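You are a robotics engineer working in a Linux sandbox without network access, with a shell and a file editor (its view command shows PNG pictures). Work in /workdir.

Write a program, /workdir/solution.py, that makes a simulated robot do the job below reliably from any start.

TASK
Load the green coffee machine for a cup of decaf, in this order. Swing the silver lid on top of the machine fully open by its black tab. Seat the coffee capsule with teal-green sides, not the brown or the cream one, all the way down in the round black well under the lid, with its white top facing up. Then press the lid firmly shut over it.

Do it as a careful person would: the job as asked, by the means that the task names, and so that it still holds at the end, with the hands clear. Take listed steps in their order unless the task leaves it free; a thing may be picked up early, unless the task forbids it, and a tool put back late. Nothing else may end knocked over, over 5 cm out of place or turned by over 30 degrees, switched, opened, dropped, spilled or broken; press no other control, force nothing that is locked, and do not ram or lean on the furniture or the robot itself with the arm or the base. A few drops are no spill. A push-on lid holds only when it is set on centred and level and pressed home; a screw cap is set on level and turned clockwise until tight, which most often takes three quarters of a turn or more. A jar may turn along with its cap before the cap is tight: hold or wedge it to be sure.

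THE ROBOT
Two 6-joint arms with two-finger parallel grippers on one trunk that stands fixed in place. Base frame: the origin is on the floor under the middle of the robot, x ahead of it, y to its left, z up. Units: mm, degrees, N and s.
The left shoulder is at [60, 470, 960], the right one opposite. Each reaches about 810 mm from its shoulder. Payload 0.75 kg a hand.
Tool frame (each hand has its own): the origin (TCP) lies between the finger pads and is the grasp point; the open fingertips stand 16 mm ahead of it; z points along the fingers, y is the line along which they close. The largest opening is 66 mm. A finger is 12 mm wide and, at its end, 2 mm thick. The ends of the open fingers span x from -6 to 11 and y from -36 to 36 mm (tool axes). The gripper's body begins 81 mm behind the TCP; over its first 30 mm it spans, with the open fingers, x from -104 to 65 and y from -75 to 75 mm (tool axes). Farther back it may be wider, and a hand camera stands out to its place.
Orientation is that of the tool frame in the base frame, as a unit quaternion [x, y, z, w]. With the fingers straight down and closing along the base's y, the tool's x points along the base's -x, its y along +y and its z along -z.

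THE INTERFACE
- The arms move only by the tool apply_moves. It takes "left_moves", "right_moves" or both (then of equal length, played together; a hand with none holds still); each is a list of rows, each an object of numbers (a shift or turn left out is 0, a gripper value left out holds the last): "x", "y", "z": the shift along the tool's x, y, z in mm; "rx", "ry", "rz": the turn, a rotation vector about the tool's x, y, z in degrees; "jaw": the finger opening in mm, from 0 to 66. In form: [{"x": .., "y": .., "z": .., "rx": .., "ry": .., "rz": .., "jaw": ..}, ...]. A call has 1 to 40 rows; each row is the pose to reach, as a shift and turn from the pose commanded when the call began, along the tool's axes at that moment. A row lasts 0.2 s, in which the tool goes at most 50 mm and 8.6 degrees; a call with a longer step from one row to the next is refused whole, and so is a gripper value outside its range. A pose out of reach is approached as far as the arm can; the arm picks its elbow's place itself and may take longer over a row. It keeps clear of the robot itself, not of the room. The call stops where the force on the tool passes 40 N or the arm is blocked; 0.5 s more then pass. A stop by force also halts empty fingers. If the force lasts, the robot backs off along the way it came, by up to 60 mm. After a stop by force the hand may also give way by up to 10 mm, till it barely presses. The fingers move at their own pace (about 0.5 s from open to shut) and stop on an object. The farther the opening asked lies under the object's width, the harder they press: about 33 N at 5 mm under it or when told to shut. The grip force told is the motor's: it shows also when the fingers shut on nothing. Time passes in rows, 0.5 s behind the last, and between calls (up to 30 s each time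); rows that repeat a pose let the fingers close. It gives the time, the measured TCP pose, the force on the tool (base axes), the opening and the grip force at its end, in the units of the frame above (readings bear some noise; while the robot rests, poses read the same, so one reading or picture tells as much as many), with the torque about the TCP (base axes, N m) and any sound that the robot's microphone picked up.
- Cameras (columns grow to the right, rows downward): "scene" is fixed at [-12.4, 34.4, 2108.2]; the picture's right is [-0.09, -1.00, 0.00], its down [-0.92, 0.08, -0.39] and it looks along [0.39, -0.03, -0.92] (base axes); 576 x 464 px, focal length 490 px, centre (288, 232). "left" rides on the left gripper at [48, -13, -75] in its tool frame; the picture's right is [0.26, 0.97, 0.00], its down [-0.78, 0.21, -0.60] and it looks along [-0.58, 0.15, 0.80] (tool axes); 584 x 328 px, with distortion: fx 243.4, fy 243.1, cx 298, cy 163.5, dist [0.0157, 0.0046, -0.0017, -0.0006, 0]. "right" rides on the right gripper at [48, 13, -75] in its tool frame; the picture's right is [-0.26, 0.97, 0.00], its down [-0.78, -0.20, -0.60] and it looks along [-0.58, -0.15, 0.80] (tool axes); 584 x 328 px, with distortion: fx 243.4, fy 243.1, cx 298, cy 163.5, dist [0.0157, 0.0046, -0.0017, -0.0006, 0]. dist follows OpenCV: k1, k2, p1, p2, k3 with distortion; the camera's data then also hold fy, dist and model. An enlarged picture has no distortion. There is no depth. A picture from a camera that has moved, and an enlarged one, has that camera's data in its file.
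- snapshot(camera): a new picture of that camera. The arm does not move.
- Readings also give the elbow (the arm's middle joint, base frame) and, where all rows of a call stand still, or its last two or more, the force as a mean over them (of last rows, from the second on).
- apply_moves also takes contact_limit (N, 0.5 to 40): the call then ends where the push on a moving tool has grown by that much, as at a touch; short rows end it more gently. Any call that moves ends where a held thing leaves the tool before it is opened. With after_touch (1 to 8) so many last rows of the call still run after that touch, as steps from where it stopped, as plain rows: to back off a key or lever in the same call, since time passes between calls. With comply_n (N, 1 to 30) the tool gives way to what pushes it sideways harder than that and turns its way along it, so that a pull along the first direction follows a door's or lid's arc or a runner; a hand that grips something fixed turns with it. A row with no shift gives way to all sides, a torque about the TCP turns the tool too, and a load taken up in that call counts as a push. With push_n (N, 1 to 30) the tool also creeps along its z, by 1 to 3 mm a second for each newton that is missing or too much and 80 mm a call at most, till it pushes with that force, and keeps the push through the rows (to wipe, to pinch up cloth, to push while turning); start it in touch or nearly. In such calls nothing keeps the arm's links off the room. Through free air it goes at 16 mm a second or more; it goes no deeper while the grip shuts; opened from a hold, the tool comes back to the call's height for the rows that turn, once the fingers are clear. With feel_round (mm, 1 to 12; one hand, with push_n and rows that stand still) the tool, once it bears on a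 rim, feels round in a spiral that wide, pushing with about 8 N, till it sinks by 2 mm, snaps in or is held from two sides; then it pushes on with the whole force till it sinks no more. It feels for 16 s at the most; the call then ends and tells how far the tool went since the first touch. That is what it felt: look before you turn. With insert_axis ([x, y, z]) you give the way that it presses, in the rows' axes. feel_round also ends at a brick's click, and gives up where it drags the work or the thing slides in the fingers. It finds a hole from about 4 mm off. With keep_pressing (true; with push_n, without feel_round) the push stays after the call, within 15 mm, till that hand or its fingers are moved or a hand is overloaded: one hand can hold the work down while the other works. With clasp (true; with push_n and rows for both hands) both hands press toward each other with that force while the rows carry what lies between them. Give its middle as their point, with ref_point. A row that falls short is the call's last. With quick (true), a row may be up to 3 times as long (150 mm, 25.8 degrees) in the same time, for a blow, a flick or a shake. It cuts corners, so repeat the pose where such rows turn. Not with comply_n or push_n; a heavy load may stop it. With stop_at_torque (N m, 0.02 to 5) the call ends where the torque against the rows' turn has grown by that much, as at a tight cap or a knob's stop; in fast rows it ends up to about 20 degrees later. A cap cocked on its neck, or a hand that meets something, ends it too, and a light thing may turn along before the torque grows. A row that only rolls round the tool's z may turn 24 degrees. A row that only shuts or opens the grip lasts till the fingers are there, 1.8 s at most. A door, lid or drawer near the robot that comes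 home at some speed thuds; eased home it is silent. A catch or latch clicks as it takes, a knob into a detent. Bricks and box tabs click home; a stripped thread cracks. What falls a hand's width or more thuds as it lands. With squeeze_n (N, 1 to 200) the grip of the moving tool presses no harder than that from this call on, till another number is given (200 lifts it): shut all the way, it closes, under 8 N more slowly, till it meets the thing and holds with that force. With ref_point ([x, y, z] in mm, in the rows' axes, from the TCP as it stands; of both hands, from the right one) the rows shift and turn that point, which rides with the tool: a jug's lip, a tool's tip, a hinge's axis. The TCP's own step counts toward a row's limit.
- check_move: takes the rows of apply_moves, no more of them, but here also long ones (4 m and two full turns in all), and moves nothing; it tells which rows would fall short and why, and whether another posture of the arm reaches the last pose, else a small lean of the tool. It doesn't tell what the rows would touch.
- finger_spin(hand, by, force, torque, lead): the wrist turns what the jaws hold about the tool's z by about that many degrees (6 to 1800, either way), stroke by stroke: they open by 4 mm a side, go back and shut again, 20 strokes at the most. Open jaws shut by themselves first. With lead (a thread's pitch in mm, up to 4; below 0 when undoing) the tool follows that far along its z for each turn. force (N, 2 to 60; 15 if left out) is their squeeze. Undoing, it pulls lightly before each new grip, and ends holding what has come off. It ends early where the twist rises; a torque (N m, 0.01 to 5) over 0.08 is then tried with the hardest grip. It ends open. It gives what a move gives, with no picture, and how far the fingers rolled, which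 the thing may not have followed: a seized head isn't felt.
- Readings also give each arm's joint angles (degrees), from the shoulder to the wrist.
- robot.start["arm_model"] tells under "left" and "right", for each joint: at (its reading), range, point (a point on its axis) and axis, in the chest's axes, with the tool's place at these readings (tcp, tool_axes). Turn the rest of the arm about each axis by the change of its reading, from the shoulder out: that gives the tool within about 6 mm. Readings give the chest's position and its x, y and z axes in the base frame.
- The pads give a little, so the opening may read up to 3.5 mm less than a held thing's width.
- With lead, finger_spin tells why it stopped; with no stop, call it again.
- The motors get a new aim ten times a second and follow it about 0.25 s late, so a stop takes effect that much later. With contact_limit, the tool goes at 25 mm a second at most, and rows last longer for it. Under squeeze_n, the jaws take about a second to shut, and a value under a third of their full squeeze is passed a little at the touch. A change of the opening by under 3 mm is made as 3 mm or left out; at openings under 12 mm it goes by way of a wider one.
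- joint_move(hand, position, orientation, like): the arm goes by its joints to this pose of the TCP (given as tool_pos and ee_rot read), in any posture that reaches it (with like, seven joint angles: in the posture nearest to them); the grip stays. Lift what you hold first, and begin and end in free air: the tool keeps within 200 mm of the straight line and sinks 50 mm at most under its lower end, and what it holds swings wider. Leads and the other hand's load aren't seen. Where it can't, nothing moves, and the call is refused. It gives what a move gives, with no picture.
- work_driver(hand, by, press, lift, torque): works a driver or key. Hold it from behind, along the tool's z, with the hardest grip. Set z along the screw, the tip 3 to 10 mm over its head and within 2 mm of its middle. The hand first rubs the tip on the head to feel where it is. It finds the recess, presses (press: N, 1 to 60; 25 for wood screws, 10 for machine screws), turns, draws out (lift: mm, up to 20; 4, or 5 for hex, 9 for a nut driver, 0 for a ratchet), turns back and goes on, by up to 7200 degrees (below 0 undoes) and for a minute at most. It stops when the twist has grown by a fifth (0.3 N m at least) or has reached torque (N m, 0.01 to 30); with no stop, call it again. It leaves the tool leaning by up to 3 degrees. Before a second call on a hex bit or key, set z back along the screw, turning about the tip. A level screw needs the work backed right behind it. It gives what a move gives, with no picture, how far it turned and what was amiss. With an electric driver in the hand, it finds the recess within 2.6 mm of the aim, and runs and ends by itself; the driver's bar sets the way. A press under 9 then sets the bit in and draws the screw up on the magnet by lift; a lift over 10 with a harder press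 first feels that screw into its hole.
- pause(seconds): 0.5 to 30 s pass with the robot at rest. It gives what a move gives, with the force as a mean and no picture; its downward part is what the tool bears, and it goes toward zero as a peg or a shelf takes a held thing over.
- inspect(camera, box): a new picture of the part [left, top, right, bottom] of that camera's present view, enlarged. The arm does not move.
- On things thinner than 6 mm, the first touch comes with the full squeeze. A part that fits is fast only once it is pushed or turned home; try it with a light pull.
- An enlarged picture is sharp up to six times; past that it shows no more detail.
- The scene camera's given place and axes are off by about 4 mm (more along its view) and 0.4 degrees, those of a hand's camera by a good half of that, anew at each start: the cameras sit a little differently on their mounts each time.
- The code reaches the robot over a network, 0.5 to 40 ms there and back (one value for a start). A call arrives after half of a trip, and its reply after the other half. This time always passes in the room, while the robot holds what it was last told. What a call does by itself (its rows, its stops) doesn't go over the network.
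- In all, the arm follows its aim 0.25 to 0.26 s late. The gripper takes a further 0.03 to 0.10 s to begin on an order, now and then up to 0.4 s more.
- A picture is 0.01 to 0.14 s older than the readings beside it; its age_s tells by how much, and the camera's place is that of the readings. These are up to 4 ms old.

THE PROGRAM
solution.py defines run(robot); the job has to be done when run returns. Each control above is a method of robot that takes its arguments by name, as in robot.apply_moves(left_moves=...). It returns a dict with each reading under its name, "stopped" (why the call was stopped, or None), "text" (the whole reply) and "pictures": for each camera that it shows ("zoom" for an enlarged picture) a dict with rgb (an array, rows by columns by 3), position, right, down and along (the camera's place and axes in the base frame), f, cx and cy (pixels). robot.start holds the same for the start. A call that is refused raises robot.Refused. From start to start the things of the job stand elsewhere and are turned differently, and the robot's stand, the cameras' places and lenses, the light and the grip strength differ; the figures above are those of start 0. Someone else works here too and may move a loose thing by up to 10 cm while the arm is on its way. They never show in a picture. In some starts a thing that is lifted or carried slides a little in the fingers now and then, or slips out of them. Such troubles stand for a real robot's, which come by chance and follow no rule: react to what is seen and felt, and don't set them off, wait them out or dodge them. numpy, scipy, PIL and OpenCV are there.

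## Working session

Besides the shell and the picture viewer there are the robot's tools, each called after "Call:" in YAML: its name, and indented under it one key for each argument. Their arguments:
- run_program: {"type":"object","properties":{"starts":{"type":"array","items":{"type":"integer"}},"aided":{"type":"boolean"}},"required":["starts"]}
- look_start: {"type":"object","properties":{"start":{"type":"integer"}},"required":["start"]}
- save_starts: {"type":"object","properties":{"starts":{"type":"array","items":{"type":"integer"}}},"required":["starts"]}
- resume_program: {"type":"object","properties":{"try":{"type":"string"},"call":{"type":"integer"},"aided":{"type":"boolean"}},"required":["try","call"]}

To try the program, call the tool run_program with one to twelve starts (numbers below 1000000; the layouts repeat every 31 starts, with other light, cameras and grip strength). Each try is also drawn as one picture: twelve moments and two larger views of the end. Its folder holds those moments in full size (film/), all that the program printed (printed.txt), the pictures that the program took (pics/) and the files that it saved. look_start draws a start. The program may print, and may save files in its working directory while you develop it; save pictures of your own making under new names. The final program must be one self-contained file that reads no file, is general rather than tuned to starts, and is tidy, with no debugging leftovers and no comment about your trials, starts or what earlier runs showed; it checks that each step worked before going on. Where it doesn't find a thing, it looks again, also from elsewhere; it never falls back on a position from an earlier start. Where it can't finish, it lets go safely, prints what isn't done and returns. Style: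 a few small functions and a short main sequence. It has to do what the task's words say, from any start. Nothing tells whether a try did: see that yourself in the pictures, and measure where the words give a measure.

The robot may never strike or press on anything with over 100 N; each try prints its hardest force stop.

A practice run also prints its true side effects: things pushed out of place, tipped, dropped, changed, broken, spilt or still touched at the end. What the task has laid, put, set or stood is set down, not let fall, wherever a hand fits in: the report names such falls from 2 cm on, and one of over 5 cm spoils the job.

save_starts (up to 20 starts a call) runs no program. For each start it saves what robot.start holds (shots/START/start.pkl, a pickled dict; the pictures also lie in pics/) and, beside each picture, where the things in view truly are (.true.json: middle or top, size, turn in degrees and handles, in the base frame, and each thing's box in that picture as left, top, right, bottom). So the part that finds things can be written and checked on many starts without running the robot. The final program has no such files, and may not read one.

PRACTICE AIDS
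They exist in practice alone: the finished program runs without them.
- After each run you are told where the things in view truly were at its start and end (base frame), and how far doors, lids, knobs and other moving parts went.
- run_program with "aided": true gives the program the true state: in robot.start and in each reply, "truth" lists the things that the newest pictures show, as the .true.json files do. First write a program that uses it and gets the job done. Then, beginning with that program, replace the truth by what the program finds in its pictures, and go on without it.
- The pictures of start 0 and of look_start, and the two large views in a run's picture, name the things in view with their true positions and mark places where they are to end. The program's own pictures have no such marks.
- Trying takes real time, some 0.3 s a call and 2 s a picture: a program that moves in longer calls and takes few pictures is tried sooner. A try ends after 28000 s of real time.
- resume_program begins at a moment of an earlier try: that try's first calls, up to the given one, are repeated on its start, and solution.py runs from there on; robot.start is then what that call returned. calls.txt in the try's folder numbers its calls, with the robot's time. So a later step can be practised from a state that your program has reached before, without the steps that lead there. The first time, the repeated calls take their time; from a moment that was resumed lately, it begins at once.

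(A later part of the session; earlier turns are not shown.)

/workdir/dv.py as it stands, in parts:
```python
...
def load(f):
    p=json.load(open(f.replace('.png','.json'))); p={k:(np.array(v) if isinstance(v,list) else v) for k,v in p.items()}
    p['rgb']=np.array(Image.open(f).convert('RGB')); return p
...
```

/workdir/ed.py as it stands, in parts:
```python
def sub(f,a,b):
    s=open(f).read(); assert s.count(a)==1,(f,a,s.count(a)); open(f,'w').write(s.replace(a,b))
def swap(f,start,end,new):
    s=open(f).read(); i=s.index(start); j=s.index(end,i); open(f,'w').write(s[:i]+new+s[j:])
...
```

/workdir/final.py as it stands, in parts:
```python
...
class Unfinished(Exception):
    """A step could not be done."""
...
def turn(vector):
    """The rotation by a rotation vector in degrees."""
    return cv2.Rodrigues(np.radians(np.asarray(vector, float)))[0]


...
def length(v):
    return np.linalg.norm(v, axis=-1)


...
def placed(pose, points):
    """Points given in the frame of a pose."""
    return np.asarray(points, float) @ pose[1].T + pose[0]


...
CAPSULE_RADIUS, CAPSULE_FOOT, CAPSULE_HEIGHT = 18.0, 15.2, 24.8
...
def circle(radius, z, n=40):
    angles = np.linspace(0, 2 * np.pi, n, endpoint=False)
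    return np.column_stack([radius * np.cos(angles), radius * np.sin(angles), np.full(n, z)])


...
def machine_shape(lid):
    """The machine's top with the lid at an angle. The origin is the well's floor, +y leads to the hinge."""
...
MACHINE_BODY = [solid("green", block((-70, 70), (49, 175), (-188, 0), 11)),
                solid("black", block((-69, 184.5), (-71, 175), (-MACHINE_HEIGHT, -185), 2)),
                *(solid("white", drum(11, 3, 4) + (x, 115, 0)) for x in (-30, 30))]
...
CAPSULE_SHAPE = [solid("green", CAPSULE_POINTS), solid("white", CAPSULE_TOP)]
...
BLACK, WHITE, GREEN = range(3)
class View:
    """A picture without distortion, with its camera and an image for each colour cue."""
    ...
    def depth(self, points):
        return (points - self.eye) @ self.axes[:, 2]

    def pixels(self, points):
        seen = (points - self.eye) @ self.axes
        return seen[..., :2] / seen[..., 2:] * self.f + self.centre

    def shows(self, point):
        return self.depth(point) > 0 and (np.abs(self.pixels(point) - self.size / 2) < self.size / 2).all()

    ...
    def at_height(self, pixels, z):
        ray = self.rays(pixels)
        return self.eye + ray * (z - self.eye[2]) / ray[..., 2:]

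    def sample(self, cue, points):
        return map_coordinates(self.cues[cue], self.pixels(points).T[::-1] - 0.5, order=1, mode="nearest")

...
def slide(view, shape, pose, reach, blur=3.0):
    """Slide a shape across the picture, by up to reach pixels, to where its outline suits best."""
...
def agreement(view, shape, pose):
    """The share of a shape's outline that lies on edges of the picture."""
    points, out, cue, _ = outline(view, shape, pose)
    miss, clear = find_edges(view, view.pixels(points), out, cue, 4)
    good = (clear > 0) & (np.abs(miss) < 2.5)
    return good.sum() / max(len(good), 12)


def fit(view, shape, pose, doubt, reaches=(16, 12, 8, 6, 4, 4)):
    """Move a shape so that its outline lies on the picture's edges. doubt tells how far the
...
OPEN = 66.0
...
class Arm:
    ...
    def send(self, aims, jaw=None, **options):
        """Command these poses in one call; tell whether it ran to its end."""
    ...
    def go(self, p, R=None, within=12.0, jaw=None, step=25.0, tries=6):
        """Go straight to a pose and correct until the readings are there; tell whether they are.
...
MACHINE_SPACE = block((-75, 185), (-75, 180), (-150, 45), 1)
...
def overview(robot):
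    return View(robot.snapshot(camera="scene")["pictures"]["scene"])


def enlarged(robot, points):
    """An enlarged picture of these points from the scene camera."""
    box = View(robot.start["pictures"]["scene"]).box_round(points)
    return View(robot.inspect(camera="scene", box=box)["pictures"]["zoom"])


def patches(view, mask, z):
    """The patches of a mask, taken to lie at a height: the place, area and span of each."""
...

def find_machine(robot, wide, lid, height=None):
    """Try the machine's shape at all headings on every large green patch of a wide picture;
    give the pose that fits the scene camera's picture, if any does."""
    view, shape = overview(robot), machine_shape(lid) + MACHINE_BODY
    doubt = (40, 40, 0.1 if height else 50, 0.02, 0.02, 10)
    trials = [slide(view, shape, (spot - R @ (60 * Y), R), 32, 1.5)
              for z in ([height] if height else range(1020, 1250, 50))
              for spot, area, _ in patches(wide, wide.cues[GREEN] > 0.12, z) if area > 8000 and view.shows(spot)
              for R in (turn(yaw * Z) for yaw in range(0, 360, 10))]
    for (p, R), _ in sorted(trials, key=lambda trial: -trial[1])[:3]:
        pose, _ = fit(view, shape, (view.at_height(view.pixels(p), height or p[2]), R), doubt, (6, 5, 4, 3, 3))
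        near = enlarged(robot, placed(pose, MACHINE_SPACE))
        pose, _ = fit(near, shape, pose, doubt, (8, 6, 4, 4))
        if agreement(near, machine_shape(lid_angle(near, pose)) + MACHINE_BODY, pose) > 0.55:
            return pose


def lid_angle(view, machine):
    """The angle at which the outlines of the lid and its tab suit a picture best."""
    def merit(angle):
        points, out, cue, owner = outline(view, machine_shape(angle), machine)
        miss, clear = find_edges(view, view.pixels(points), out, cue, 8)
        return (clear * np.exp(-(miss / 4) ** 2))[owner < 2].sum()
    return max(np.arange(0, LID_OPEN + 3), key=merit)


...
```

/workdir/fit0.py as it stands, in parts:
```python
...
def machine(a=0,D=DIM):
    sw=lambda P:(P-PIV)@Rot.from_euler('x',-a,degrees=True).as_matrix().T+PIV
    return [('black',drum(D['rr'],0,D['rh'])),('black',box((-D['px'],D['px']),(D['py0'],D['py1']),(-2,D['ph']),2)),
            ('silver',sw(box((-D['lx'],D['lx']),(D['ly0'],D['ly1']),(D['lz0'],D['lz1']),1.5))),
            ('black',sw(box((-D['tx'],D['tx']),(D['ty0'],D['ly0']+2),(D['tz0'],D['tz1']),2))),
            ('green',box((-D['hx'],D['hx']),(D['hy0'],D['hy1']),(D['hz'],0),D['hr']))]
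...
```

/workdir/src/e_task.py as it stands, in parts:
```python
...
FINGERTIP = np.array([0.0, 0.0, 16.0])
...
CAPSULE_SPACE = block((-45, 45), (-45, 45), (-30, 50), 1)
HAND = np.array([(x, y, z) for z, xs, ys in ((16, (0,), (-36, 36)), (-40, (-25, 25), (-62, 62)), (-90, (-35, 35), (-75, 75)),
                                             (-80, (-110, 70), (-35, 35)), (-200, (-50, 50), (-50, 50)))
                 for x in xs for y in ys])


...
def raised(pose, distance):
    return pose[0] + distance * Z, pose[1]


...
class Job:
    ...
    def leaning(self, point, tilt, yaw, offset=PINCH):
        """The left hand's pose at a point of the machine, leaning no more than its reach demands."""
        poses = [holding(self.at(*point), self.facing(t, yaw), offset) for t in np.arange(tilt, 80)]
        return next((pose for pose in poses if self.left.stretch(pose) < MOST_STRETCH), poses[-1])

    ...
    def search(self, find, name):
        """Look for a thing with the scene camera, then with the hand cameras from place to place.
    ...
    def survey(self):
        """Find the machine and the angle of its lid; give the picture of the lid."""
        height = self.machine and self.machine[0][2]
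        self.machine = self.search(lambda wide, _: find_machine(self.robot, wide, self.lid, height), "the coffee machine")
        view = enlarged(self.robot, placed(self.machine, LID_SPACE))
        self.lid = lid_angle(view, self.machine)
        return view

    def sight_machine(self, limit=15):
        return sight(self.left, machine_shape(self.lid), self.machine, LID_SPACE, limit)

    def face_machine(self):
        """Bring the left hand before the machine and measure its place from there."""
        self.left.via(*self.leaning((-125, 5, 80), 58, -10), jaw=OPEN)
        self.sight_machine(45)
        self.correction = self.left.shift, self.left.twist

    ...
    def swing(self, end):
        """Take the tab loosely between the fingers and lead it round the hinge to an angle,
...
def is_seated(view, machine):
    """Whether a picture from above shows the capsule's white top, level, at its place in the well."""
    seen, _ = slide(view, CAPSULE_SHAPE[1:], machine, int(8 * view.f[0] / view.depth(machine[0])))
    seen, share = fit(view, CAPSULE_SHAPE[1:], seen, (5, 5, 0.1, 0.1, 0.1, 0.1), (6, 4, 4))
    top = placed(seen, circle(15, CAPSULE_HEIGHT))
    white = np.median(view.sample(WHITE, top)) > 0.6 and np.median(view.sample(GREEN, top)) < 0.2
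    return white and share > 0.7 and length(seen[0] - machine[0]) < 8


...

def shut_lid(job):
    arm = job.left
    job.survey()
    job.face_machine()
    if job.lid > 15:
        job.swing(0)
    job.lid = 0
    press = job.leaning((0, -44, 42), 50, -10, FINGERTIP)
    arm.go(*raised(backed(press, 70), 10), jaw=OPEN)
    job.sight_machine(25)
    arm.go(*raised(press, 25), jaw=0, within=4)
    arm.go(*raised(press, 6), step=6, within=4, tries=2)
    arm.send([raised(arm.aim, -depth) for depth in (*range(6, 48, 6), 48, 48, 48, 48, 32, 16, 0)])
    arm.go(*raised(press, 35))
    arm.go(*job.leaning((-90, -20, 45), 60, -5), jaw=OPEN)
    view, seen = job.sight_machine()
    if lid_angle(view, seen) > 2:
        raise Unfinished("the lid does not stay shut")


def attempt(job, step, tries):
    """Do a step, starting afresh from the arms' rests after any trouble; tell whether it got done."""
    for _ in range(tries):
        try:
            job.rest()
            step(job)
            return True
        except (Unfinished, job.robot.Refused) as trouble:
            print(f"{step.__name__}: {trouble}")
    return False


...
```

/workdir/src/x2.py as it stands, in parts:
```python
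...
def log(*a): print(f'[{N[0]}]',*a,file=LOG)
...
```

```bash
cd /workdir && cat runs/020_start108/log.txt | cut -c1-230; echo; tail -22 runs/020_start100/log.txt | cut -c1-230; echo; tail -22 runs/020_start107/log.txt | cut -c1-230
```

```text
[5] lid_angle 0.0 | cap [348, -409, 948] t0 lid -0.0 W [440, 55, 1136]
[6] lid_angle 0.0 | cap [348, -409, 948] t0 lid -0.0 W [440, 55, 1136]
[6] survey 0.77 [ 446.9   52.6 1144.5] yaw -0.6 lid 0.0 | cap [348, -409, 948] t0 lid -0.0 W [440, 55, 1136]
[9] sight left 0.87 shift [ 6.5  4.7 -3.8] twist [ 0.   3.9 -0.4] | cap [348, -409, 948] t0 lid -0.0 W [440, 55, 1136]
[11] sight left 0.96 shift [ 9.8 17.4 -4.2] twist [ 0.8  3.9 -0.4] | cap [348, -409, 948] t0 lid -0.0 W [440, 55, 1136]
[13] sight left 0.87 shift [14.2 14.2 -4.1] twist [-0.   4.5  1. ] | cap [348, -409, 948] t0 lid -0.0 W [440, 55, 1136]
[38] lid_angle 13.0 | cap [348, -409, 948] t0 lid 100.0 W [440, 55, 1136]
[39] lid_angle 5.0 | cap [348, -409, 948] t0 lid 100.0 W [440, 55, 1136]
[40] lid_angle 8.0 | cap [348, -409, 948] t0 lid 100.0 W [440, 55, 1136]
[45] lid_angle 2.0 | cap [348, -409, 948] t0 lid 100.0 W [440, 55, 1136]
[46] lid_angle 100.0 | cap [348, -409, 948] t0 lid 100.0 W [440, 55, 1136]
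[48] lid_angle 100.0 | cap [348, -409, 948] t0 lid 100.0 W [440, 55, 1136]
[48] survey 0.75 [ 447.    52.5 1144.5] yaw -0.5 lid 100.0 | cap [348, -409, 948] t0 lid 100.0 W [440, 55, 1136]
[58] lid_angle 18.0 | cap [348, -409, 948] t0 lid 100.0 W [440, 55, 1136]
[59] lid_angle 6.0 | cap [348, -409, 948] t0 lid 100.0 W [440, 55, 1136]
[60] lid_angle 9.0 | cap [348, -409, 948] t0 lid 100.0 W [440, 55, 1136]
[65] lid_angle 2.0 | cap [348, -409, 948] t0 lid 100.0 W [440, 55, 1136]
[66] lid_angle 101.0 | cap [348, -409, 948] t0 lid 100.0 W [440, 55, 1136]
[68] lid_angle 100.0 | cap [348, -409, 948] t0 lid 100.0 W [440, 55, 1136]
[68] survey 0.75 [ 447.    52.5 1144.5] yaw -0.5 lid 100.0 | cap [348, -409, 948] t0 lid 100.0 W [440, 55, 1136]
[68] is_seated False 0.71 | cap [348, -409, 948] t0 lid 100.0 W [440, 55, 1136]
[70] find_capsule 0.38 [ 351.6 -412.2  944.8] axis [-0.01, 0.02, 1.0] | cap [348, -409, 948] t0 lid 100.0 W [440, 55, 1136]
[71] plan_move right take z [0.53, 0.11, -0.84] x [-0.82, -0.16, -0.54] put z [0.34, 0.42, -0.84] x [-0.53, -0.65, -0.54] at [ 340.4 -121.5  944.5] axis [0.0, 0.0, 1.0]
[73] sight right 1.0 shift [-0.2  1.8 17.3] twist [-1.3 -0.9 -0. ] | cap [348, -409, 948] t0 lid 100.0 W [440, 55, 1136]
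[75] sight right 1.0 shift [-1.3 -0.5 15.1] twist [-1.5 -1.6 -0. ] | cap [348, -409, 948] t0 lid 100.0 W [440, 55, 1136]
[77] sight right 1.0 shift [-1.5 -1.3 14.6] twist [-1.5 -1.7 -0. ] | cap [348, -409, 948] t0 lid 100.0 W [440, 55, 1136]
[79] sight right 1.0 shift [-0.8 -1.4 13.9] twist [-1.4 -1.8 -0. ] | cap [348, -409, 948] t0 lid 100.0 W [440, 55, 1136]
[81] pick right gap 32.5 in hand [ 3.5 -0.7 11. ] axis [-0.53, 0.02, -0.85] est [ 351.3 -414.5  996.5]
[86] check_hold 1.0 gap 32.5 in hand [ 2.8 -1.6  9.5] axis [-0.5, 0.03, -0.86] est [ 340.3 -122.5  988.8] | cap [336, -117, 979] t2 lid 100.0 W [440, 55, 1136]
[89] release right gap 32.2 in hand [ 2.8 -1.6  9.5] axis [-0.5, 0.03, -0.86] est [ 341.9 -120.7  958.1] | cap [338, -116, 948] t0 lid 100.0 W [440, 55, 1136]
[104] lid_angle 18.0 | cap [337, -116, 948] t0 lid 100.0 W [440, 55, 1136]
[105] lid_angle 6.0 | cap [337, -116, 948] t0 lid 100.0 W [440, 55, 1136]
[106] lid_angle 7.0 | cap [337, -116, 948] t0 lid 100.0 W [440, 55, 1136]
[111] lid_angle 8.0 | cap [337, -116, 948] t0 lid 100.0 W [440, 55, 1136]
[112] lid_angle 101.0 | cap [337, -116, 948] t0 lid 100.0 W [440, 55, 1136]
[114] lid_angle 100.0 | cap [337, -116, 948] t0 lid 100.0 W [440, 55, 1136]
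[114] survey 0.75 [ 446.9   52.5 1144.5] yaw -0.5 lid 100.0 | cap [337, -116, 948] t0 lid 100.0 W [440, 55, 1136]
[114] is_seated False 0.7 | cap [337, -116, 948] t0 lid 100.0 W [440, 55, 1136]
[116] find_capsule 0.45 [ 342.3 -117.1  944.8] axis [-0.02, 0.01, 1.0] | cap [337, -116, 948] t0 lid 100.0 W [440, 55, 1136]
[120] sight left 1.0 shift [ 8.2 18.9  7.9] twist [-0.5  4.1 -0.1] | cap [337, -116, 948] t0 lid 100.0 W [440, 55, 1136]
[122] sight left 1.0 shift [ 8.6 16.7  4.6] twist [-0.4  3.7 -0. ] | cap [337, -116, 948] t0 lid 100.0 W [440, 55, 1136]
[124] sight left 1.0 shift [ 9.  14.9  5.3] twist [-0.4  3.7 -0. ] | cap [337, -116, 948] t0 lid 100.0 W [440, 55, 1136]
[126] sight left 0.97 shift [ 9.8 13.4  4.5] twist [-0.4  3.7 -0. ] | cap [337, -116, 948] t0 lid 100.0 W [440, 55, 1136]
[128] pick left gap 32.3 in hand [10.9  1.2 11.4] axis [-0.8, -0.01, -0.6] est [ 337.1 -111.5  984.3]
[130] check_hold 1.0 gap 32.3 in hand [9.9 2.1 8.7] axis [-0.75, -0.04, -0.66] est [ 312.7    3.7 1159.7] | cap [308, 8, 1153] t0 lid 100.0 W [440, 55, 1136]
[133] sight left 0.91 shift [10.2  8.3 -5.1] twist [-0.2  3.8  0.1] | cap [366, 56, 1193] t16 lid 100.0 W [440, 55, 1136]
[135] sight left 0.97 shift [10.5  7.7 -5.1] twist [-0.5  3.6  0.2] | cap [388, 53, 1193] t16 lid 100.0 W [440, 55, 1136]
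[137] check_hold 1.0 gap 32.2 in hand [9.5 1.8 8.9] axis [-0.74, -0.04, -0.67] est [ 435.7   51.4 1206.6] | cap [430, 53, 1198] t15 lid 100.0 W [440, 55, 1136]
[140] foot_shows False | cap [438, 55, 1163] t16 lid 100.0 W [440, 55, 1136]
[142] release left gap 32.2 in hand [9.5 1.8 8.9] axis [-0.74, -0.04, -0.67] est [ 442.3   52.  1173.1] | cap [437, 55, 1165] t16 lid 100.0 W [440, 55, 1136]
[144] insert ok
[158] lid_angle 12.0 | cap [439, 56, 1148] t0 lid 100.0 W [440, 55, 1136]
[159] lid_angle 6.0 | cap [439, 56, 1148] t0 lid 100.0 W [440, 55, 1136]
[160] lid_angle 7.0 | cap [439, 56, 1148] t0 lid 100.0 W [440, 55, 1136]
[165] lid_angle 2.0 | cap [439, 56, 1148] t0 lid 100.0 W [440, 55, 1136]
[166] lid_angle 101.0 | cap [439, 56, 1148] t0 lid 100.0 W [440, 55, 1136]
[168] lid_angle 100.0 | cap [439, 56, 1148] t0 lid 100.0 W [440, 55, 1136]
[168] survey 0.77 [ 446.8   52.6 1144.5] yaw -0.5 lid 100.0 | cap [439, 56, 1148] t0 lid 100.0 W [440, 55, 1136]
[168] is_seated True 1.0 | cap [439, 56, 1148] t0 lid 100.0 W [440, 55, 1136]
[178] lid_angle 17.0 | cap [439, 56, 1148] t0 lid 100.0 W [440, 55, 1136]
[179] lid_angle 7.0 | cap [439, 56, 1148] t0 lid 100.0 W [440, 55, 1136]
[180] lid_angle 7.0 | cap [439, 56, 1148] t0 lid 100.0 W [440, 55, 1136]
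[185] lid_angle 2.0 | cap [439, 56, 1148] t0 lid 100.0 W [440, 55, 1136]
[186] lid_angle 101.0 | cap [439, 56, 1148] t0 lid 100.0 W [440, 55, 1136]
[188] lid_angle 100.0 | cap [439, 56, 1148] t0 lid 100.0 W [440, 55, 1136]
[188] survey 0.77 [ 446.8   52.6 1144.5] yaw -0.5 lid 100.0 | cap [439, 56, 1148] t0 lid 100.0 W [440, 55, 1136]
[191] sight left 0.76 shift [ 5.8  2.6 -2.8] twist [0.2 4.1 0.4] | cap [439, 56, 1148] t0 lid 100.0 W [440, 55, 1136]
[193] sight left 0.97 shift [ 4.7 13.9 -9. ] twist [-2.5  3.6  0.6] | cap [439, 56, 1148] t0 lid 100.0 W [440, 55, 1136]
[197]      go left [ 378.9  118.4 1268.6] [8.6, 7.1, 4.2, 1.1] [0.81, 0.42]
[198] sight left 1.0 shift [ 7.7 12.5 -7.7] twist [-1.4  4.2  0.5] | cap [439, 56, 1148] t0 lid 100.0 W [440, 55, 1136]
[208]    ! apply_moves stopped None heard click
[213] sight left 0.91 shift [ 9.8  7.6 -2.7] twist [-0.6  3.6 -0.7] | cap [439, 56, 1148] t0 lid -0.0 W [440, 55, 1136]
[220] sight left 0.86 shift [10.4  6.5 -1.4] twist [-0.5  4.  -0.2] | cap [439, 56, 1148] t0 lid -0.0 W [440, 55, 1136]
[220] lid_angle 0.0 | cap [439, 56, 1148] t0 lid -0.0 W [440, 55, 1136]

[107] lid_angle 101.0 | cap [442, 55, 1148] t0 lid 100.0 W [440, 55, 1136]
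[108] lid_angle 101.0 | cap [442, 55, 1148] t0 lid 100.0 W [440, 55, 1136]
[108] survey 0.79 [ 435.1   56.  1135. ] yaw -0.1 lid 101.0 | cap [442, 55, 1148] t0 lid 100.0 W [440, 55, 1136]
[108] is_seated True 1.0 | cap [442, 55, 1148] t0 lid 100.0 W [440, 55, 1136]
[111] lid_angle 101.0 | cap [442, 55, 1148] t0 lid 100.0 W [440, 55, 1136]
[112] lid_angle 101.0 | cap [442, 55, 1148] t0 lid 100.0 W [440, 55, 1136]
[112] survey 0.79 [ 435.1   56.  1135. ] yaw -0.1 lid 101.0 | cap [442, 55, 1148] t0 lid 100.0 W [440, 55, 1136]
[115] sight left 0.7 shift [-14.1 -10.5  -3.4] twist [ 1.3 -0.1 -0.2] | cap [442, 55, 1148] t0 lid 100.0 W [440, 55, 1136]
[117] sight left 1.0 shift [-20.2  -9.8  -6.2] twist [0.8 0.5 3.3] | cap [442, 55, 1148] t0 lid 100.0 W [440, 55, 1136]
[119] sight left 0.96 shift [-21.6  -7.3  -4.1] twist [0.4 1.7 6.3] | cap [442, 55, 1148] t0 lid 100.0 W [440, 55, 1136]
[128]    ! apply_moves stopped None heard click
[133] sight left 0.76 shift [-26.8 -12.2   8.3] twist [4.1 0.2 3.7] | cap [442, 55, 1148] t0 lid -0.0 W [440, 55, 1136]
[136]      go left [ 421.1   14.5 1190.5] [9.6, 9.3] [1.1, 0.45]
[137]    ! apply_moves stopped stopped in row 7 (left hand): the force on the tool passed its limit at 40 N (the readings are from after the stop); the commanded pose is now the measured one heard None
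[140] sight FAILS the left hand's camera does not show the thing where it was 0.69 cap [442, 55, 1148] t0 lid -0.0 W [440, 55, 1136]
[146] lid_angle 1.0 | cap [442, 55, 1148] t0 lid -0.0 W [440, 55, 1136]
[147] lid_angle 0.0 | cap [442, 55, 1148] t0 lid -0.0 W [440, 55, 1136]
[147] survey 0.77 [ 435.3   56.4 1135. ] yaw 0.0 lid 0.0 | cap [442, 55, 1148] t0 lid -0.0 W [440, 55, 1136]
[150] sight left 0.83 shift [-14.   -7.2  -2.4] twist [ 0.7 -0.5 -1.3] | cap [442, 55, 1148] t0 lid -0.0 W [440, 55, 1136]
[152] sight left 0.94 shift [-14.7  -3.3  -0.2] twist [ 0.7 -0.8 -1.8] | cap [442, 55, 1148] t0 lid -0.0 W [440, 55, 1136]
[159] sight left 0.87 shift [-9.7 -4.8  0.3] twist [ 0.5  0.  -2. ] | cap [442, 55, 1148] t0 lid -0.0 W [440, 55, 1136]
[159] lid_angle 0.0 | cap [442, 55, 1148] t0 lid -0.0 W [440, 55, 1136]

[99] foot_shows False | cap [438, 55, 1163] t9 lid 100.0 W [440, 55, 1136]
[101] release left gap 34.6 in hand [11.7  0.4 10.2] axis [-0.75, -0.01, -0.66] est [ 434.4   63.3 1159.8] | cap [440, 56, 1162] t9 lid 100.0 W [440, 55, 1136]
[103] insert ok
[110] lid_angle 100.0 | cap [445, 57, 1148] t0 lid 100.0 W [440, 55, 1136]
[111] lid_angle 100.0 | cap [445, 57, 1148] t0 lid 100.0 W [440, 55, 1136]
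[111] survey 0.89 [ 436.5   63.5 1133.8] yaw -0.4 lid 100.0 | cap [445, 57, 1148] t0 lid 100.0 W [440, 55, 1136]
[111] is_seated True 1.0 | cap [445, 57, 1148] t0 lid 100.0 W [440, 55, 1136]
[114] lid_angle 99.0 | cap [445, 57, 1148] t0 lid 100.0 W [440, 55, 1136]
[115] lid_angle 100.0 | cap [445, 57, 1148] t0 lid 100.0 W [440, 55, 1136]
[115] survey 0.89 [ 436.5   63.5 1133.8] yaw -0.3 lid 100.0 | cap [445, 57, 1148] t0 lid 100.0 W [440, 55, 1136]
[118] sight left 0.69 shift [-7.9  1.6 -4.6] twist [-0.9  0.4 -0.7] | cap [445, 57, 1148] t0 lid 100.0 W [440, 55, 1136]
[120] sight left 1.0 shift [-13.4  -3.3  -6.1] twist [-1.4  0.8  2.7] | cap [445, 57, 1148] t0 lid 100.0 W [440, 55, 1136]
[123] sight left 0.97 shift [-13.2  -2.3  -5.4] twist [-1.4  1.8  5.2] | cap [445, 57, 1148] t0 lid 100.0 W [440, 55, 1136]
[132]    ! apply_moves stopped None heard click
[137] sight FAILS the left hand's camera does not show the thing where it was 0.49 cap [445, 57, 1148] t0 lid -0.0 W [440, 55, 1136]
[143] lid_angle 1.0 | cap [445, 57, 1148] t0 lid -0.0 W [440, 55, 1136]
[144] lid_angle 0.0 | cap [445, 57, 1148] t0 lid -0.0 W [440, 55, 1136]
[144] survey 0.94 [ 436.7   63.8 1133.8] yaw -0.3 lid 0.0 | cap [445, 57, 1148] t0 lid -0.0 W [440, 55, 1136]
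[147] sight left 0.82 shift [-7.9  1.8 -5.8] twist [-1.1  0.2 -0.5] | cap [445, 57, 1148] t0 lid -0.0 W [440, 55, 1136]
[149] sight left 0.94 shift [-6.7  2.3 -5.1] twist [-1.2 -0.2 -0.7] | cap [445, 57, 1148] t0 lid -0.0 W [440, 55, 1136]
[155] sight left 0.78 shift [-6.   2.5 -5.4] twist [-1.3  0.4 -0.5] | cap [445, 57, 1148] t0 lid -0.0 W [440, 55, 1136]
[155] lid_angle 0.0 | cap [445, 57, 1148] t0 lid -0.0 W [440, 55, 1136]
```

```bash
cd /workdir && grep -h is_seated runs/020_start*/log.txt runs/01[5-9]_start*/log.txt | grep -v "False" | cut -c1-150; echo; for s in 100 101 102 103 104 105 106 107 108 109; do echo $s; grep is_seated runs/020_start$s/log.txt | cut -c1-100; done; cat pk.py; cat mg.py; cat dv.py
```

```text
[108] is_seated True 1.0 | cap [442, 55, 1148] t0 lid 100.0 W [440, 55, 1136]
[108] is_seated True 1.0 | cap [490, 55, 1148] t0 lid 100.0 W [490, 55, 1136]
[107] is_seated True 1.0 | cap [440, 57, 1148] t0 lid 100.0 W [439, 55, 1136]
[107] is_seated True 1.0 | cap [441, 55, 1148] t0 lid 100.0 W [440, 54, 1136]
[107] is_seated True 1.0 | cap [439, 108, 1148] t0 lid 100.0 W [438, 107, 1136]
[103] is_seated True 1.0 | cap [438, 55, 1148] t0 lid 100.0 W [441, 54, 1136]
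[126] is_seated True 1.0 | cap [489, 106, 1148] t0 lid 100.0 W [490, 105, 1136]
[111] is_seated True 1.0 | cap [445, 57, 1148] t0 lid 100.0 W [440, 55, 1136]
[168] is_seated True 1.0 | cap [439, 56, 1148] t0 lid 100.0 W [440, 55, 1136]
[121] is_seated True 1.0 | cap [440, 55, 1148] t0 lid 100.0 W [440, 55, 1136]
[111] is_seated True 1.0 | cap [440, 53, 1148] t0 lid 99.7 W [440, 55, 1136]
[109] is_seated True 1.0 | cap [439, 103, 1148] t0 lid 100.0 W [440, 105, 1136]
[160] is_seated True 1.0 | cap [441, 57, 1148] t0 lid 100.0 W [440, 55, 1136]
[108] is_seated True 1.0 | cap [437, 52, 1148] t0 lid 100.0 W [440, 55, 1136]
[118] is_seated True 1.0 | cap [491, 59, 1148] t0 lid 100.0 W [489, 56, 1136]
[110] is_seated True 1.0 | cap [442, 55, 1148] t0 lid 100.0 W [440, 55, 1136]
[130] is_seated True 1.0 | cap [445, 56, 1148] t0 lid 100.0 W [440, 55, 1136]
[169] is_seated True 1.0 | cap [486, 103, 1148] t0 lid 100.0 W [490, 105, 1136]
[142] is_seated True 1.0 | cap [436, 55, 1148] t0 lid 100.0 W [440, 55, 1136]
[122] is_seated True 1.0 | cap [437, 57, 1148] t0 lid 100.0 W [438, 56, 1136]
[123] is_seated True 1.0 | cap [442, 55, 1148] t0 lid 100.0 W [438, 55, 1136]
[158] is_seated True 1.0 | cap [493, 108, 1148] t0 lid 99.0 W [490, 105, 1136]
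[196] is_seated True 1.0 | cap [439, 105, 1148] t0 lid 100.0 W [440, 106, 1136]
[175] is_seated True 1.0 | cap [490, 205, 1148] t0 lid 100.0 W [490, 205, 1136]

100
[37] is_seated False 0.36 | cap [334, -370, 948] t0 lid 100.0 W [440, 55, 1136]
[70] is_seated False 0.35 | cap [335, -124, 948] t0 lid 100.0 W [440, 55, 1136]
[108] is_seated True 1.0 | cap [442, 55, 1148] t0 lid 100.0 W [440, 55, 1136]
101
[37] is_seated False 0.78 | cap [380, -367, 948] t0 lid 100.0 W [490, 55, 1136]
[69] is_seated False 0.79 | cap [385, -114, 948] t0 lid 100.0 W [490, 55, 1136]
[108] is_seated True 1.0 | cap [490, 55, 1148] t0 lid 100.0 W [490, 55, 1136]
102
[36] is_seated False 0.63 | cap [447, -319, 948] t0 lid 100.0 W [439, 55, 1136]
[66] is_seated False 0.64 | cap [334, -113, 948] t0 lid 100.0 W [439, 55, 1136]
[107] is_seated True 1.0 | cap [440, 57, 1148] t0 lid 100.0 W [439, 55, 1136]
103
[37] is_seated False 0.51 | cap [441, -330, 948] t0 lid 100.0 W [440, 55, 1136]
[68] is_seated False 0.54 | cap [338, -119, 948] t0 lid 100.0 W [440, 55, 1136]
[107] is_seated True 1.0 | cap [441, 55, 1148] t0 lid 100.0 W [440, 54, 1136]
104
[37] is_seated False 0.73 | cap [332, -320, 948] t0 lid 100.0 W [440, 105, 1136]
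[66] is_seated False 0.72 | cap [337, -69, 948] t0 lid 100.0 W [440, 105, 1136]
[107] is_seated True 1.0 | cap [439, 108, 1148] t0 lid 100.0 W [438, 107, 1136]
105
[36] is_seated False 0.6 | cap [407, -356, 948] t0 lid 100.0 W [440, 55, 1136]
[65] is_seated False 0.64 | cap [331, -120, 948] t0 lid 100.0 W [440, 55, 1136]
[103] is_seated True 1.0 | cap [438, 55, 1148] t0 lid 100.0 W [441, 54, 1136]
106
[37] is_seated False 0.71 | cap [549, -294, 948] t0 lid 100.0 W [490, 105, 1136]
[66] is_seated False 0.7 | cap [383, -70, 948] t0 lid 100.0 W [490, 105, 1136]
[82] is_seated False 0.71 | cap [354, -122, 948] t0 lid 100.0 W [490, 105, 1136]
[126] is_seated True 1.0 | cap [489, 106, 1148] t0 lid 100.0 W [490, 105, 1136]
107
[37] is_seated False 0.62 | cap [354, -392, 948] t0 lid 100.0 W [440, 55, 1136]
[67] is_seated False 0.59 | cap [337, -121, 948] t0 lid 100.0 W [440, 55, 1136]
[111] is_seated True 1.0 | cap [445, 57, 1148] t0 lid 100.0 W [440, 55, 1136]
108
[68] is_seated False 0.71 | cap [348, -409, 948] t0 lid 100.0 W [440, 55, 1136]
[114] is_seated False 0.7 | cap [337, -116, 948] t0 lid 100.0 W [440, 55, 1136]
[168] is_seated True 1.0 | cap [439, 56, 1148] t0 lid 100.0 W [440, 55, 1136]
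109
[36] is_seated False 0.64 | cap [287, -282, 948] t0 lid 100.0 W [440, 55, 1136]
[50] is_seated False 0.68 | cap [325, -322, 948] t0 lid 100.0 W [440, 55, 1136]
[80] is_seated False 0.65 | cap [339, -122, 948] t0 lid 100.0 W [440, 55, 1136]
[121] is_seated True 1.0 | cap [440, 55, 1148] t0 lid 100.0 W [440, 55, 1136]
import sys,glob
def pic(run,call):
    """the zoom picture of an inspect call"""
    n=[int(l.split()[0]) for l in open(f'{run}/calls.txt') if l[0].isdigit() and 'inspect' in l]
    return sorted(glob.glob(f'{run}/pics/*_zoom.png'))[n.index(call)]
if __name__=='__main__': print(*[pic('runs/'+a.split(':')[0],int(a.split(':')[1])) for a in sys.argv[1:]])
import sys, numpy as np
from PIL import Image, ImageDraw
# mg.py out cols scale files...
out,cols,sc=sys.argv[1],int(sys.argv[2]),float(sys.argv[3]); ims=[Image.open(f).convert('RGB') for f in sys.argv[4:]]
ims=[i.resize((int(i.width*sc),int(i.height*sc)),Image.LANCZOS) for i in ims]
w=max(i.width for i in ims); rows=[ims[k:k+cols] for k in range(0,len(ims),cols)]
H=sum(max(i.height for i in r) for r in rows); M=Image.new('RGB',(w*cols,H)); y=0; n=0
for r in rows:
    for k,i in enumerate(r):
        M.paste(i,(k*w,y)); f=sys.argv[4+n].split('/'); ImageDraw.Draw(M).text((k*w+3,y+3),(f[1]+' ' if len(f)>2 else '')+f[-1],fill=(255,0,255)); n+=1
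    y+=max(i.height for i in r)
M.save(out)
import json,glob,pickle,sys
from PIL import Image
for f in ('a_geom','b_vision','c_arm','d_find','e_task'): exec(open(f'/workdir/src/{f}.py').read())
np.set_printoptions(precision=1,suppress=True,linewidth=200)
def load(f):
    p=json.load(open(f.replace('.png','.json'))); p={k:(np.array(v) if isinstance(v,list) else v) for k,v in p.items()}
    p['rgb']=np.array(Image.open(f).convert('RGB')); return p
def hand_pose(v,side):
    s=1 if side=='left' else -1
    M=np.array([[.258*s,.966,0],[-.78,.207*s,-.595],[-.575,.153*s,.803]]); U,_,V=np.linalg.svd(v.axes@M); R=U@V
    return v.eye-R@[48,-13*s,-75],R
def hview(f,side,gap):
    v=View(load(f)); p,R=hand_pose(v,side)
    for s in (-1,1): v.hide(finger_points(gap,s)@R.T+p)
    return v,p,R
def draw(v,shape,pose,sc=2,crop=None):
    im=cv2.resize(v.rgb,None,fx=sc,fy=sc,interpolation=cv2.INTER_CUBIC)
    P,o,b,k=outline(v,shape,pose); px=v.pixels(P); m,c=find_edges(v,px,o,b,4)
    for q,g in zip(px,(c>0)&(abs(m)<2.5)): cv2.circle(im,tuple((q*sc).astype(int)),1,(0,0,255) if g else (255,0,0),-1)
    if crop:
        c=(px.mean(0)*sc).astype(int); im=np.pad(im,((crop,crop),(crop,crop),(0,0)))[c[1]:c[1]+2*crop,c[0]:c[0]+2*crop]
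    return im
```

```bash
cd /workdir && ls runs/020_start108/pics | head -40; python3 mg.py v/a.png 3 1.0 $(ls runs/020_start108/pics/*_scene.png | sed -n 3p) $(python3 pk.py 020_start108:38 020_start108:46 020_start100:133 020_start100:140 020_start107:137)
```

```text
000_left.json
000_left.png
000_right.json
000_right.png
000_scene.json
000_scene.png
003_scene.json
003_scene.png
004_scene.json
004_scene.png
005_zoom.json
005_zoom.png
006_zoom.json
006_zoom.png
010_zoom.json
010_zoom.png
013_zoom.json
013_zoom.png
015_zoom.json
015_zoom.png
035_scene.json
035_scene.png
036_scene.json
036_scene.png
038_zoom.json
038_zoom.png
039_scene.json
039_scene.png
043_zoom.json
043_zoom.png
044_scene.json
044_scene.png
045_zoom.json
045_zoom.png
046_zoom.json
046_zoom.png
047_zoom.json
047_zoom.png
051_zoom.json
051_zoom.png
```

View /workdir/v/a.png

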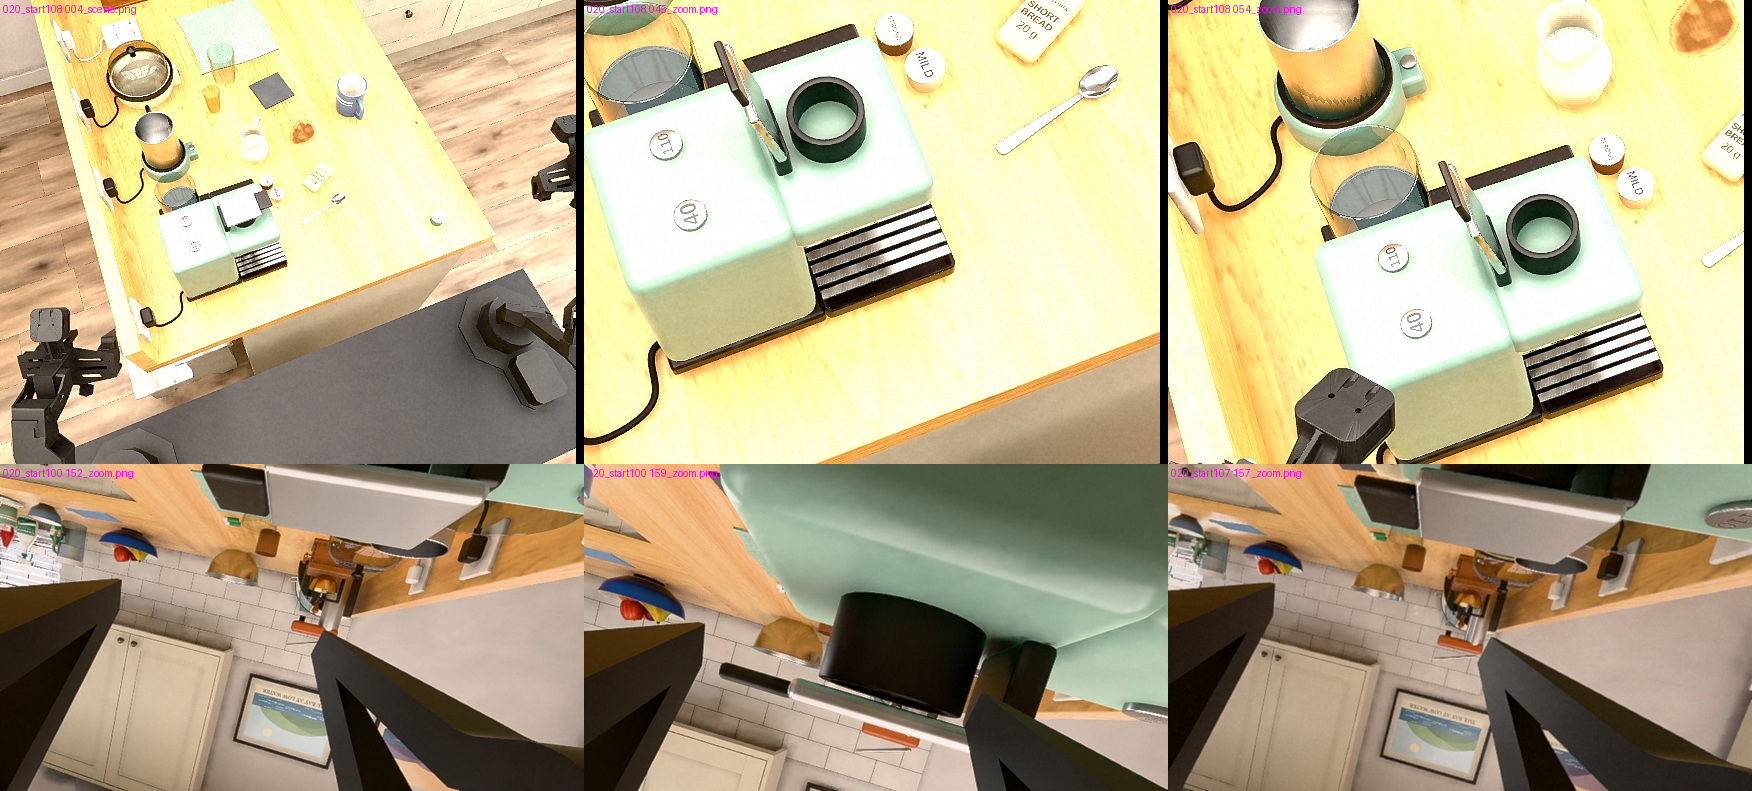

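```bash
cd /workdir && cat > t23.py <<'E'
from dv import *
import re,pk
for run in sorted(glob.glob('runs/01[3-9]_start*')+glob.glob('runs/020_start*')):
    try: L=open(run+'/log.txt').read().splitlines()
    except: continue
    m=None; done=set()
    for l in L:
        s=re.match(r'\[(\d+)\] survey \S+ \[(.*?)\] yaw (\S+)',l)
        if s: m=(np.array(s[2].split(),float),turn(float(s[3])*Z))
        s=re.match(r'\[(\d+)\] is_seated (\w+).*\| (.*)',l)
        if s and s[2] not in done:
            done.add(s[2])
            try: view=View(load(pk.pic(run,int(s[1]))))
            except Exception as e: continue
            seen,_=slide(view,CAPSULE_SHAPE[1:],m,int(8*view.f[0]/view.depth(m[0])))
            seen,share=fit(view,CAPSULE_SHAPE[1:],seen,(5,5,.1,.1,.1,.1),(6,4,4))
            top=placed(seen,circle(15,CAPSULE_HEIGHT))
            print(run[5:],s[2][0],f"sh {share:.2f} w {np.median(view.sample(WHITE,top)):.2f} g {np.median(view.sample(GREEN,top)):.2f} d {length(seen[0]-m[0]):.1f}")
E
python3 t23.py | sort -k2,2 -s | awk '{printf "%s%s", $0, (NR%3? " | ":"\n")}'
```

```text
014_start1 F sh 0.57 w 0.84 g 0.32 d 4.4 | 014_start17 F sh 0.63 w 0.62 g 0.38 d 7.4 | 014_start2 F sh 0.52 w 1.00 g 0.15 d 3.7
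014_start21 F sh 0.62 w 0.60 g 0.50 d 7.1 | 014_start22 F sh 0.57 w 1.17 g 0.14 d 4.5 | 014_start4 F sh 0.59 w 0.52 g 0.30 d 7.5
014_start5 F sh 0.65 w 0.99 g 0.25 d 4.1 | 014_start6 F sh 0.53 w 0.47 g 0.53 d 7.0 | 015_start10 F sh 0.49 w 0.71 g 0.42 d 3.9
015_start11 F sh 0.46 w 0.59 g 0.32 d 7.4 | 015_start22 F sh 0.59 w 1.17 g 0.14 d 4.5 | 015_start7 F sh 0.58 w 0.44 g 0.53 d 7.9
015_start8 F sh 0.69 w 1.05 g 0.24 d 4.3 | 015_start9 F sh 0.64 w 1.01 g 0.25 d 4.1 | 016_start10 F sh 0.51 w 0.71 g 0.42 d 3.5
016_start11 F sh 0.47 w 0.60 g 0.31 d 7.4 | 016_start22 F sh 0.59 w 1.17 g 0.14 d 4.5 | 017_start12 F sh 0.69 w 0.96 g 0.27 d 4.3
017_start13 F sh 0.66 w 0.94 g 0.26 d 3.3 | 017_start14 F sh 0.58 w 0.77 g 0.34 d 3.9 | 017_start15 F sh 0.53 w 0.99 g 0.24 d 4.4
018_start13 F sh 0.65 w 0.95 g 0.25 d 3.2 | 018_start14 F sh 0.57 w 0.77 g 0.34 d 3.9 | 018_start15 F sh 0.54 w 1.04 g 0.24 d 5.5
018_start16 F sh 0.57 w 0.43 g 0.26 d 7.2 | 019_start19 F sh 0.59 w 0.50 g 0.28 d 4.9 | 019_start20 F sh 0.47 w 0.78 g 0.20 d 4.7
019_start27 F sh 0.64 w 0.63 g 0.30 d 7.1 | 020_start100 F sh 0.36 w 0.85 g 0.20 d 3.7 | 020_start101 F sh 0.76 w 1.15 g 0.31 d 5.1
020_start102 F sh 0.63 w 0.93 g 0.27 d 5.7 | 020_start103 F sh 0.51 w 0.42 g 0.49 d 7.0 | 020_start104 F sh 0.70 w 0.90 g 0.23 d 3.4
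020_start105 F sh 0.60 w 0.76 g 0.31 d 7.8 | 020_start106 F sh 0.71 w 0.71 g 0.41 d 7.3 | 020_start107 F sh 0.62 w 0.56 g 0.25 d 6.4
020_start108 F sh 0.72 w 1.07 g 0.33 d 8.2 | 020_start109 F sh 0.65 w 0.96 g 0.26 d 3.9 | 014_start1 T sh 1.00 w 1.92 g -0.05 d 2.3
014_start17 T sh 1.00 w 1.94 g 0.00 d 3.8 | 014_start2 T sh 1.00 w 1.73 g -0.11 d 1.8 | 014_start21 T sh 1.00 w 1.89 g 0.01 d 3.9
014_start4 T sh 1.00 w 1.50 g -0.15 d 4.8 | 014_start5 T sh 1.00 w 1.89 g -0.08 d 4.4 | 014_start6 T sh 1.00 w 1.91 g -0.03 d 3.1
015_start10 T sh 1.00 w 1.93 g -0.02 d 1.5 | 015_start11 T sh 1.00 w 1.59 g -0.12 d 1.2 | 015_start22 T sh 1.00 w 1.78 g -0.10 d 3.1
015_start7 T sh 1.00 w 1.81 g -0.02 d 3.5 | 015_start8 T sh 1.00 w 1.81 g -0.05 d 4.1 | 015_start9 T sh 1.00 w 1.77 g -0.04 d 1.8
017_start12 T sh 1.00 w 1.89 g -0.06 d 4.8 | 018_start13 T sh 1.00 w 1.81 g -0.06 d 3.8 | 018_start14 T sh 1.00 w 1.77 g -0.03 d 3.7
018_start15 T sh 1.00 w 1.85 g -0.03 d 2.0 | 018_start16 T sh 1.00 w 1.74 g -0.14 d 4.3 | 019_start19 T sh 1.00 w 1.66 g -0.18 d 3.8
019_start20 T sh 1.00 w 1.57 g -0.11 d 0.5 | 019_start27 T sh 1.00 w 1.82 g -0.10 d 1.0 | 020_start100 T sh 1.00 w 1.63 g -0.15 d 2.2
020_start101 T sh 1.00 w 2.12 g 0.00 d 0.6 | 020_start102 T sh 1.00 w 1.96 g -0.00 d 2.3 | 020_start103 T sh 1.00 w 1.93 g -0.02 d 1.3
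020_start104 T sh 1.00 w 1.85 g -0.07 d 2.3 | 020_start105 T sh 1.00 w 2.08 g -0.00 d 2.8 | 020_start106 T sh 1.00 w 1.97 g -0.02 d 1.4
020_start107 T sh 1.00 w 1.79 g -0.08 d 5.3 | 020_start108 T sh 1.00 w 2.12 g -0.00 d 1.8 | 020_start109 T sh 1.00 w 1.80 g -0.07 d 0.6
```

```bash
cd /workdir && rm -rf src_v20 && cp -r src src_v20 && cat ed.py && cat > p1.py <<'E'
from ed import *
sub(T,"""    white = np.median(view.sample(WHITE, top)) > 0.6 and np.median(view.sample(GREEN, top)) < 0.2
    return white and share > 0.7 and length(seen[0] - machine[0]) < 8
""","""    white = np.median(view.sample(WHITE, top)) > 0.9 and np.median(view.sample(GREEN, top)) < 0.1
    return white and share > 0.85 and length(seen[0] - machine[0]) < 10
""")
swap(D,"def find_machine(","def lid_angle(",'''def find_machine(robot, wide, lid, last=None):
    """Try the machine's shape where it last was, and at all headings on every large green patch
    of a wide picture; give the pose that fits the scene camera's picture, if any does."""
    view, shape, height = overview(robot), machine_shape(lid) + MACHINE_BODY, last and last[0][2]
    doubt = (40, 40, 0.1 if last else 50, 0.02, 0.02, 10)
    starts = [(spot - R @ (60 * Y), R)
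              for z in ([height] if last else range(1020, 1250, 50))
              for spot, area, _ in patches(wide, wide.cues[GREEN] > 0.12, z) if area > 8000 and view.shows(spot)
              for R in (turn(yaw * Z) for yaw in range(0, 360, 10))]
    trials = [slide(view, shape, start, 32, 1.5) for start in starts + ([last] if last else [])]
    for (p, R), _ in sorted(trials, key=lambda trial: -trial[1])[:3]:
        pose, _ = fit(view, shape, (view.at_height(view.pixels(p), height or p[2]), R), doubt, (6, 5, 4, 3, 3))
        near = enlarged(robot, placed(pose, MACHINE_SPACE))
        pose, _ = fit(near, shape, pose, doubt, (8, 6, 4, 4))
        if agreement(near, machine_shape(lid_angle(near, pose)) + MACHINE_BODY, pose) > 0.55:
            return pose


''')
sub(T,"""        height = self.machine and self.machine[0][2]
        self.machine = self.search(lambda wide, _: find_machine(self.robot, wide, self.lid, height), "the coffee machine")
""","""        self.machine = self.search(lambda wide, _: find_machine(self.robot, wide, self.lid, self.machine),
                                   "the coffee machine")
""")
swap(T,"def shut_lid(","def attempt(",'''def shut_lid(job):
    """Lead the lid down, press on its tab with the shut fingers, and see that it stays level."""
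    arm = job.left
    job.survey()
    job.face_machine()
    if job.lid > 15:
        job.swing(0)
    job.lid = 0
    lookout, press = job.leaning((-100, -20, 50), 60, -5), job.leaning((0, -44, 42), 50, -10, FINGERTIP)
    arm.shift, arm.twist = job.correction
    arm.go(*lookout, jaw=OPEN)
    job.sight_machine(25)
    arm.go(*raised(press, 35), jaw=0, within=4)
    arm.go(*raised(press, 6), step=6, within=4, tries=2)
    arm.send([raised(arm.aim, -depth) for depth in (*range(6, 42, 6), 42, 42, 42, 42, 28, 14, 0)])
    arm.go(*raised(press, 35))
    arm.go(*lookout, jaw=OPEN)
    if lid_angle(*job.sight_machine(25)) > 2:
        raise Unfinished("the lid does not stay shut")


''')
sub(T,"""HAND = np.array([(x, y, z) for z, xs, ys in ((16, (0,), (-36, 36)), (-40, (-25, 25), (-62, 62)), (-90, (-35, 35), (-75, 75)),
                                             (-80, (-110, 70), (-35, 35)), (-200, (-50, 50), (-50, 50)))
                 for x in xs for y in ys])
""","""HAND_SECTIONS = ((16, (0,), 36), (-40, (-25, 25), 62), (-80, (-110, 70), 35), (-90, (-35, 35), 75), (-200, (-50, 50), 50))
HAND = np.array([(x, y, z) for z, xs, wide in HAND_SECTIONS for x in xs for y in (-wide, wide)])
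""")
E
python3 p1.py; grep -n "press\|click" runs/0{18,19,20}_start*/log.txt | cut -c1-120 | head -40; grep -n "click" -A0 runs/020_start10{1,2,3}/calls.txt | head; sed -n 125,142p runs/020_start101/calls.txt | cut -c1-220
```

```text
def sub(f,a,b):
    s=open(f).read(); assert s.count(a)==1,(f,a,s.count(a)); open(f,'w').write(s.replace(a,b))
def swap(f,start,end,new):
    s=open(f).read(); i=s.index(start); j=s.index(end,i); open(f,'w').write(s[:i]+new+s[j:])
A,B,C,D,T=[f'/workdir/src/{n}.py' for n in('a_geom','b_vision','c_arm','d_find','e_task')]
runs/018_start13/log.txt:81:[194]    ! apply_moves stopped None heard click
runs/018_start14/log.txt:70:[163]    ! apply_moves stopped None heard click
runs/018_start15/log.txt:59:[144]    ! apply_moves stopped None heard click
runs/018_start16/log.txt:61:[146]    ! apply_moves stopped None heard click
runs/019_start19/log.txt:78:[178]    ! apply_moves stopped None heard click
runs/019_start20/log.txt:83:[219]    ! apply_moves stopped None heard click
runs/019_start27/log.txt:75:[196]    ! apply_moves stopped None heard click
runs/020_start100/log.txt:51:[128]    ! apply_moves stopped None heard click
runs/020_start101/log.txt:52:[130]    ! apply_moves stopped None heard click
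runs/020_start102/log.txt:51:[127]    ! apply_moves stopped None heard click
runs/020_start103/log.txt:51:[129]    ! apply_moves stopped None heard click
runs/020_start104/log.txt:51:[128]    ! apply_moves stopped None heard click
runs/020_start105/log.txt:51:[125]    ! apply_moves stopped None heard click
runs/020_start106/log.txt:62:[146]    ! apply_moves stopped None heard click
runs/020_start107/log.txt:52:[132]    ! apply_moves stopped None heard click
runs/020_start108/log.txt:71:[208]    ! apply_moves stopped None heard click
runs/020_start109/log.txt:60:[141]    ! apply_moves stopped None heard click
125 138.4 s apply_moves
126 140.1 s apply_moves
127 141.7 s apply_moves
128 143.5 s apply_moves
129 145.0 s apply_moves
130 146.9 s apply_moves
131 148.3 s apply_moves
132 150.0 s apply_moves
133 151.0 s apply_moves
134 155.1 s apply_moves
135 155.1 s inspect
136 156.6 s apply_moves
137 157.9 s apply_moves
138 161.2 s apply_moves
139 162.0 s apply_moves
140 163.0 s apply_moves
141 164.5 s apply_moves
142 164.5 s inspect
```

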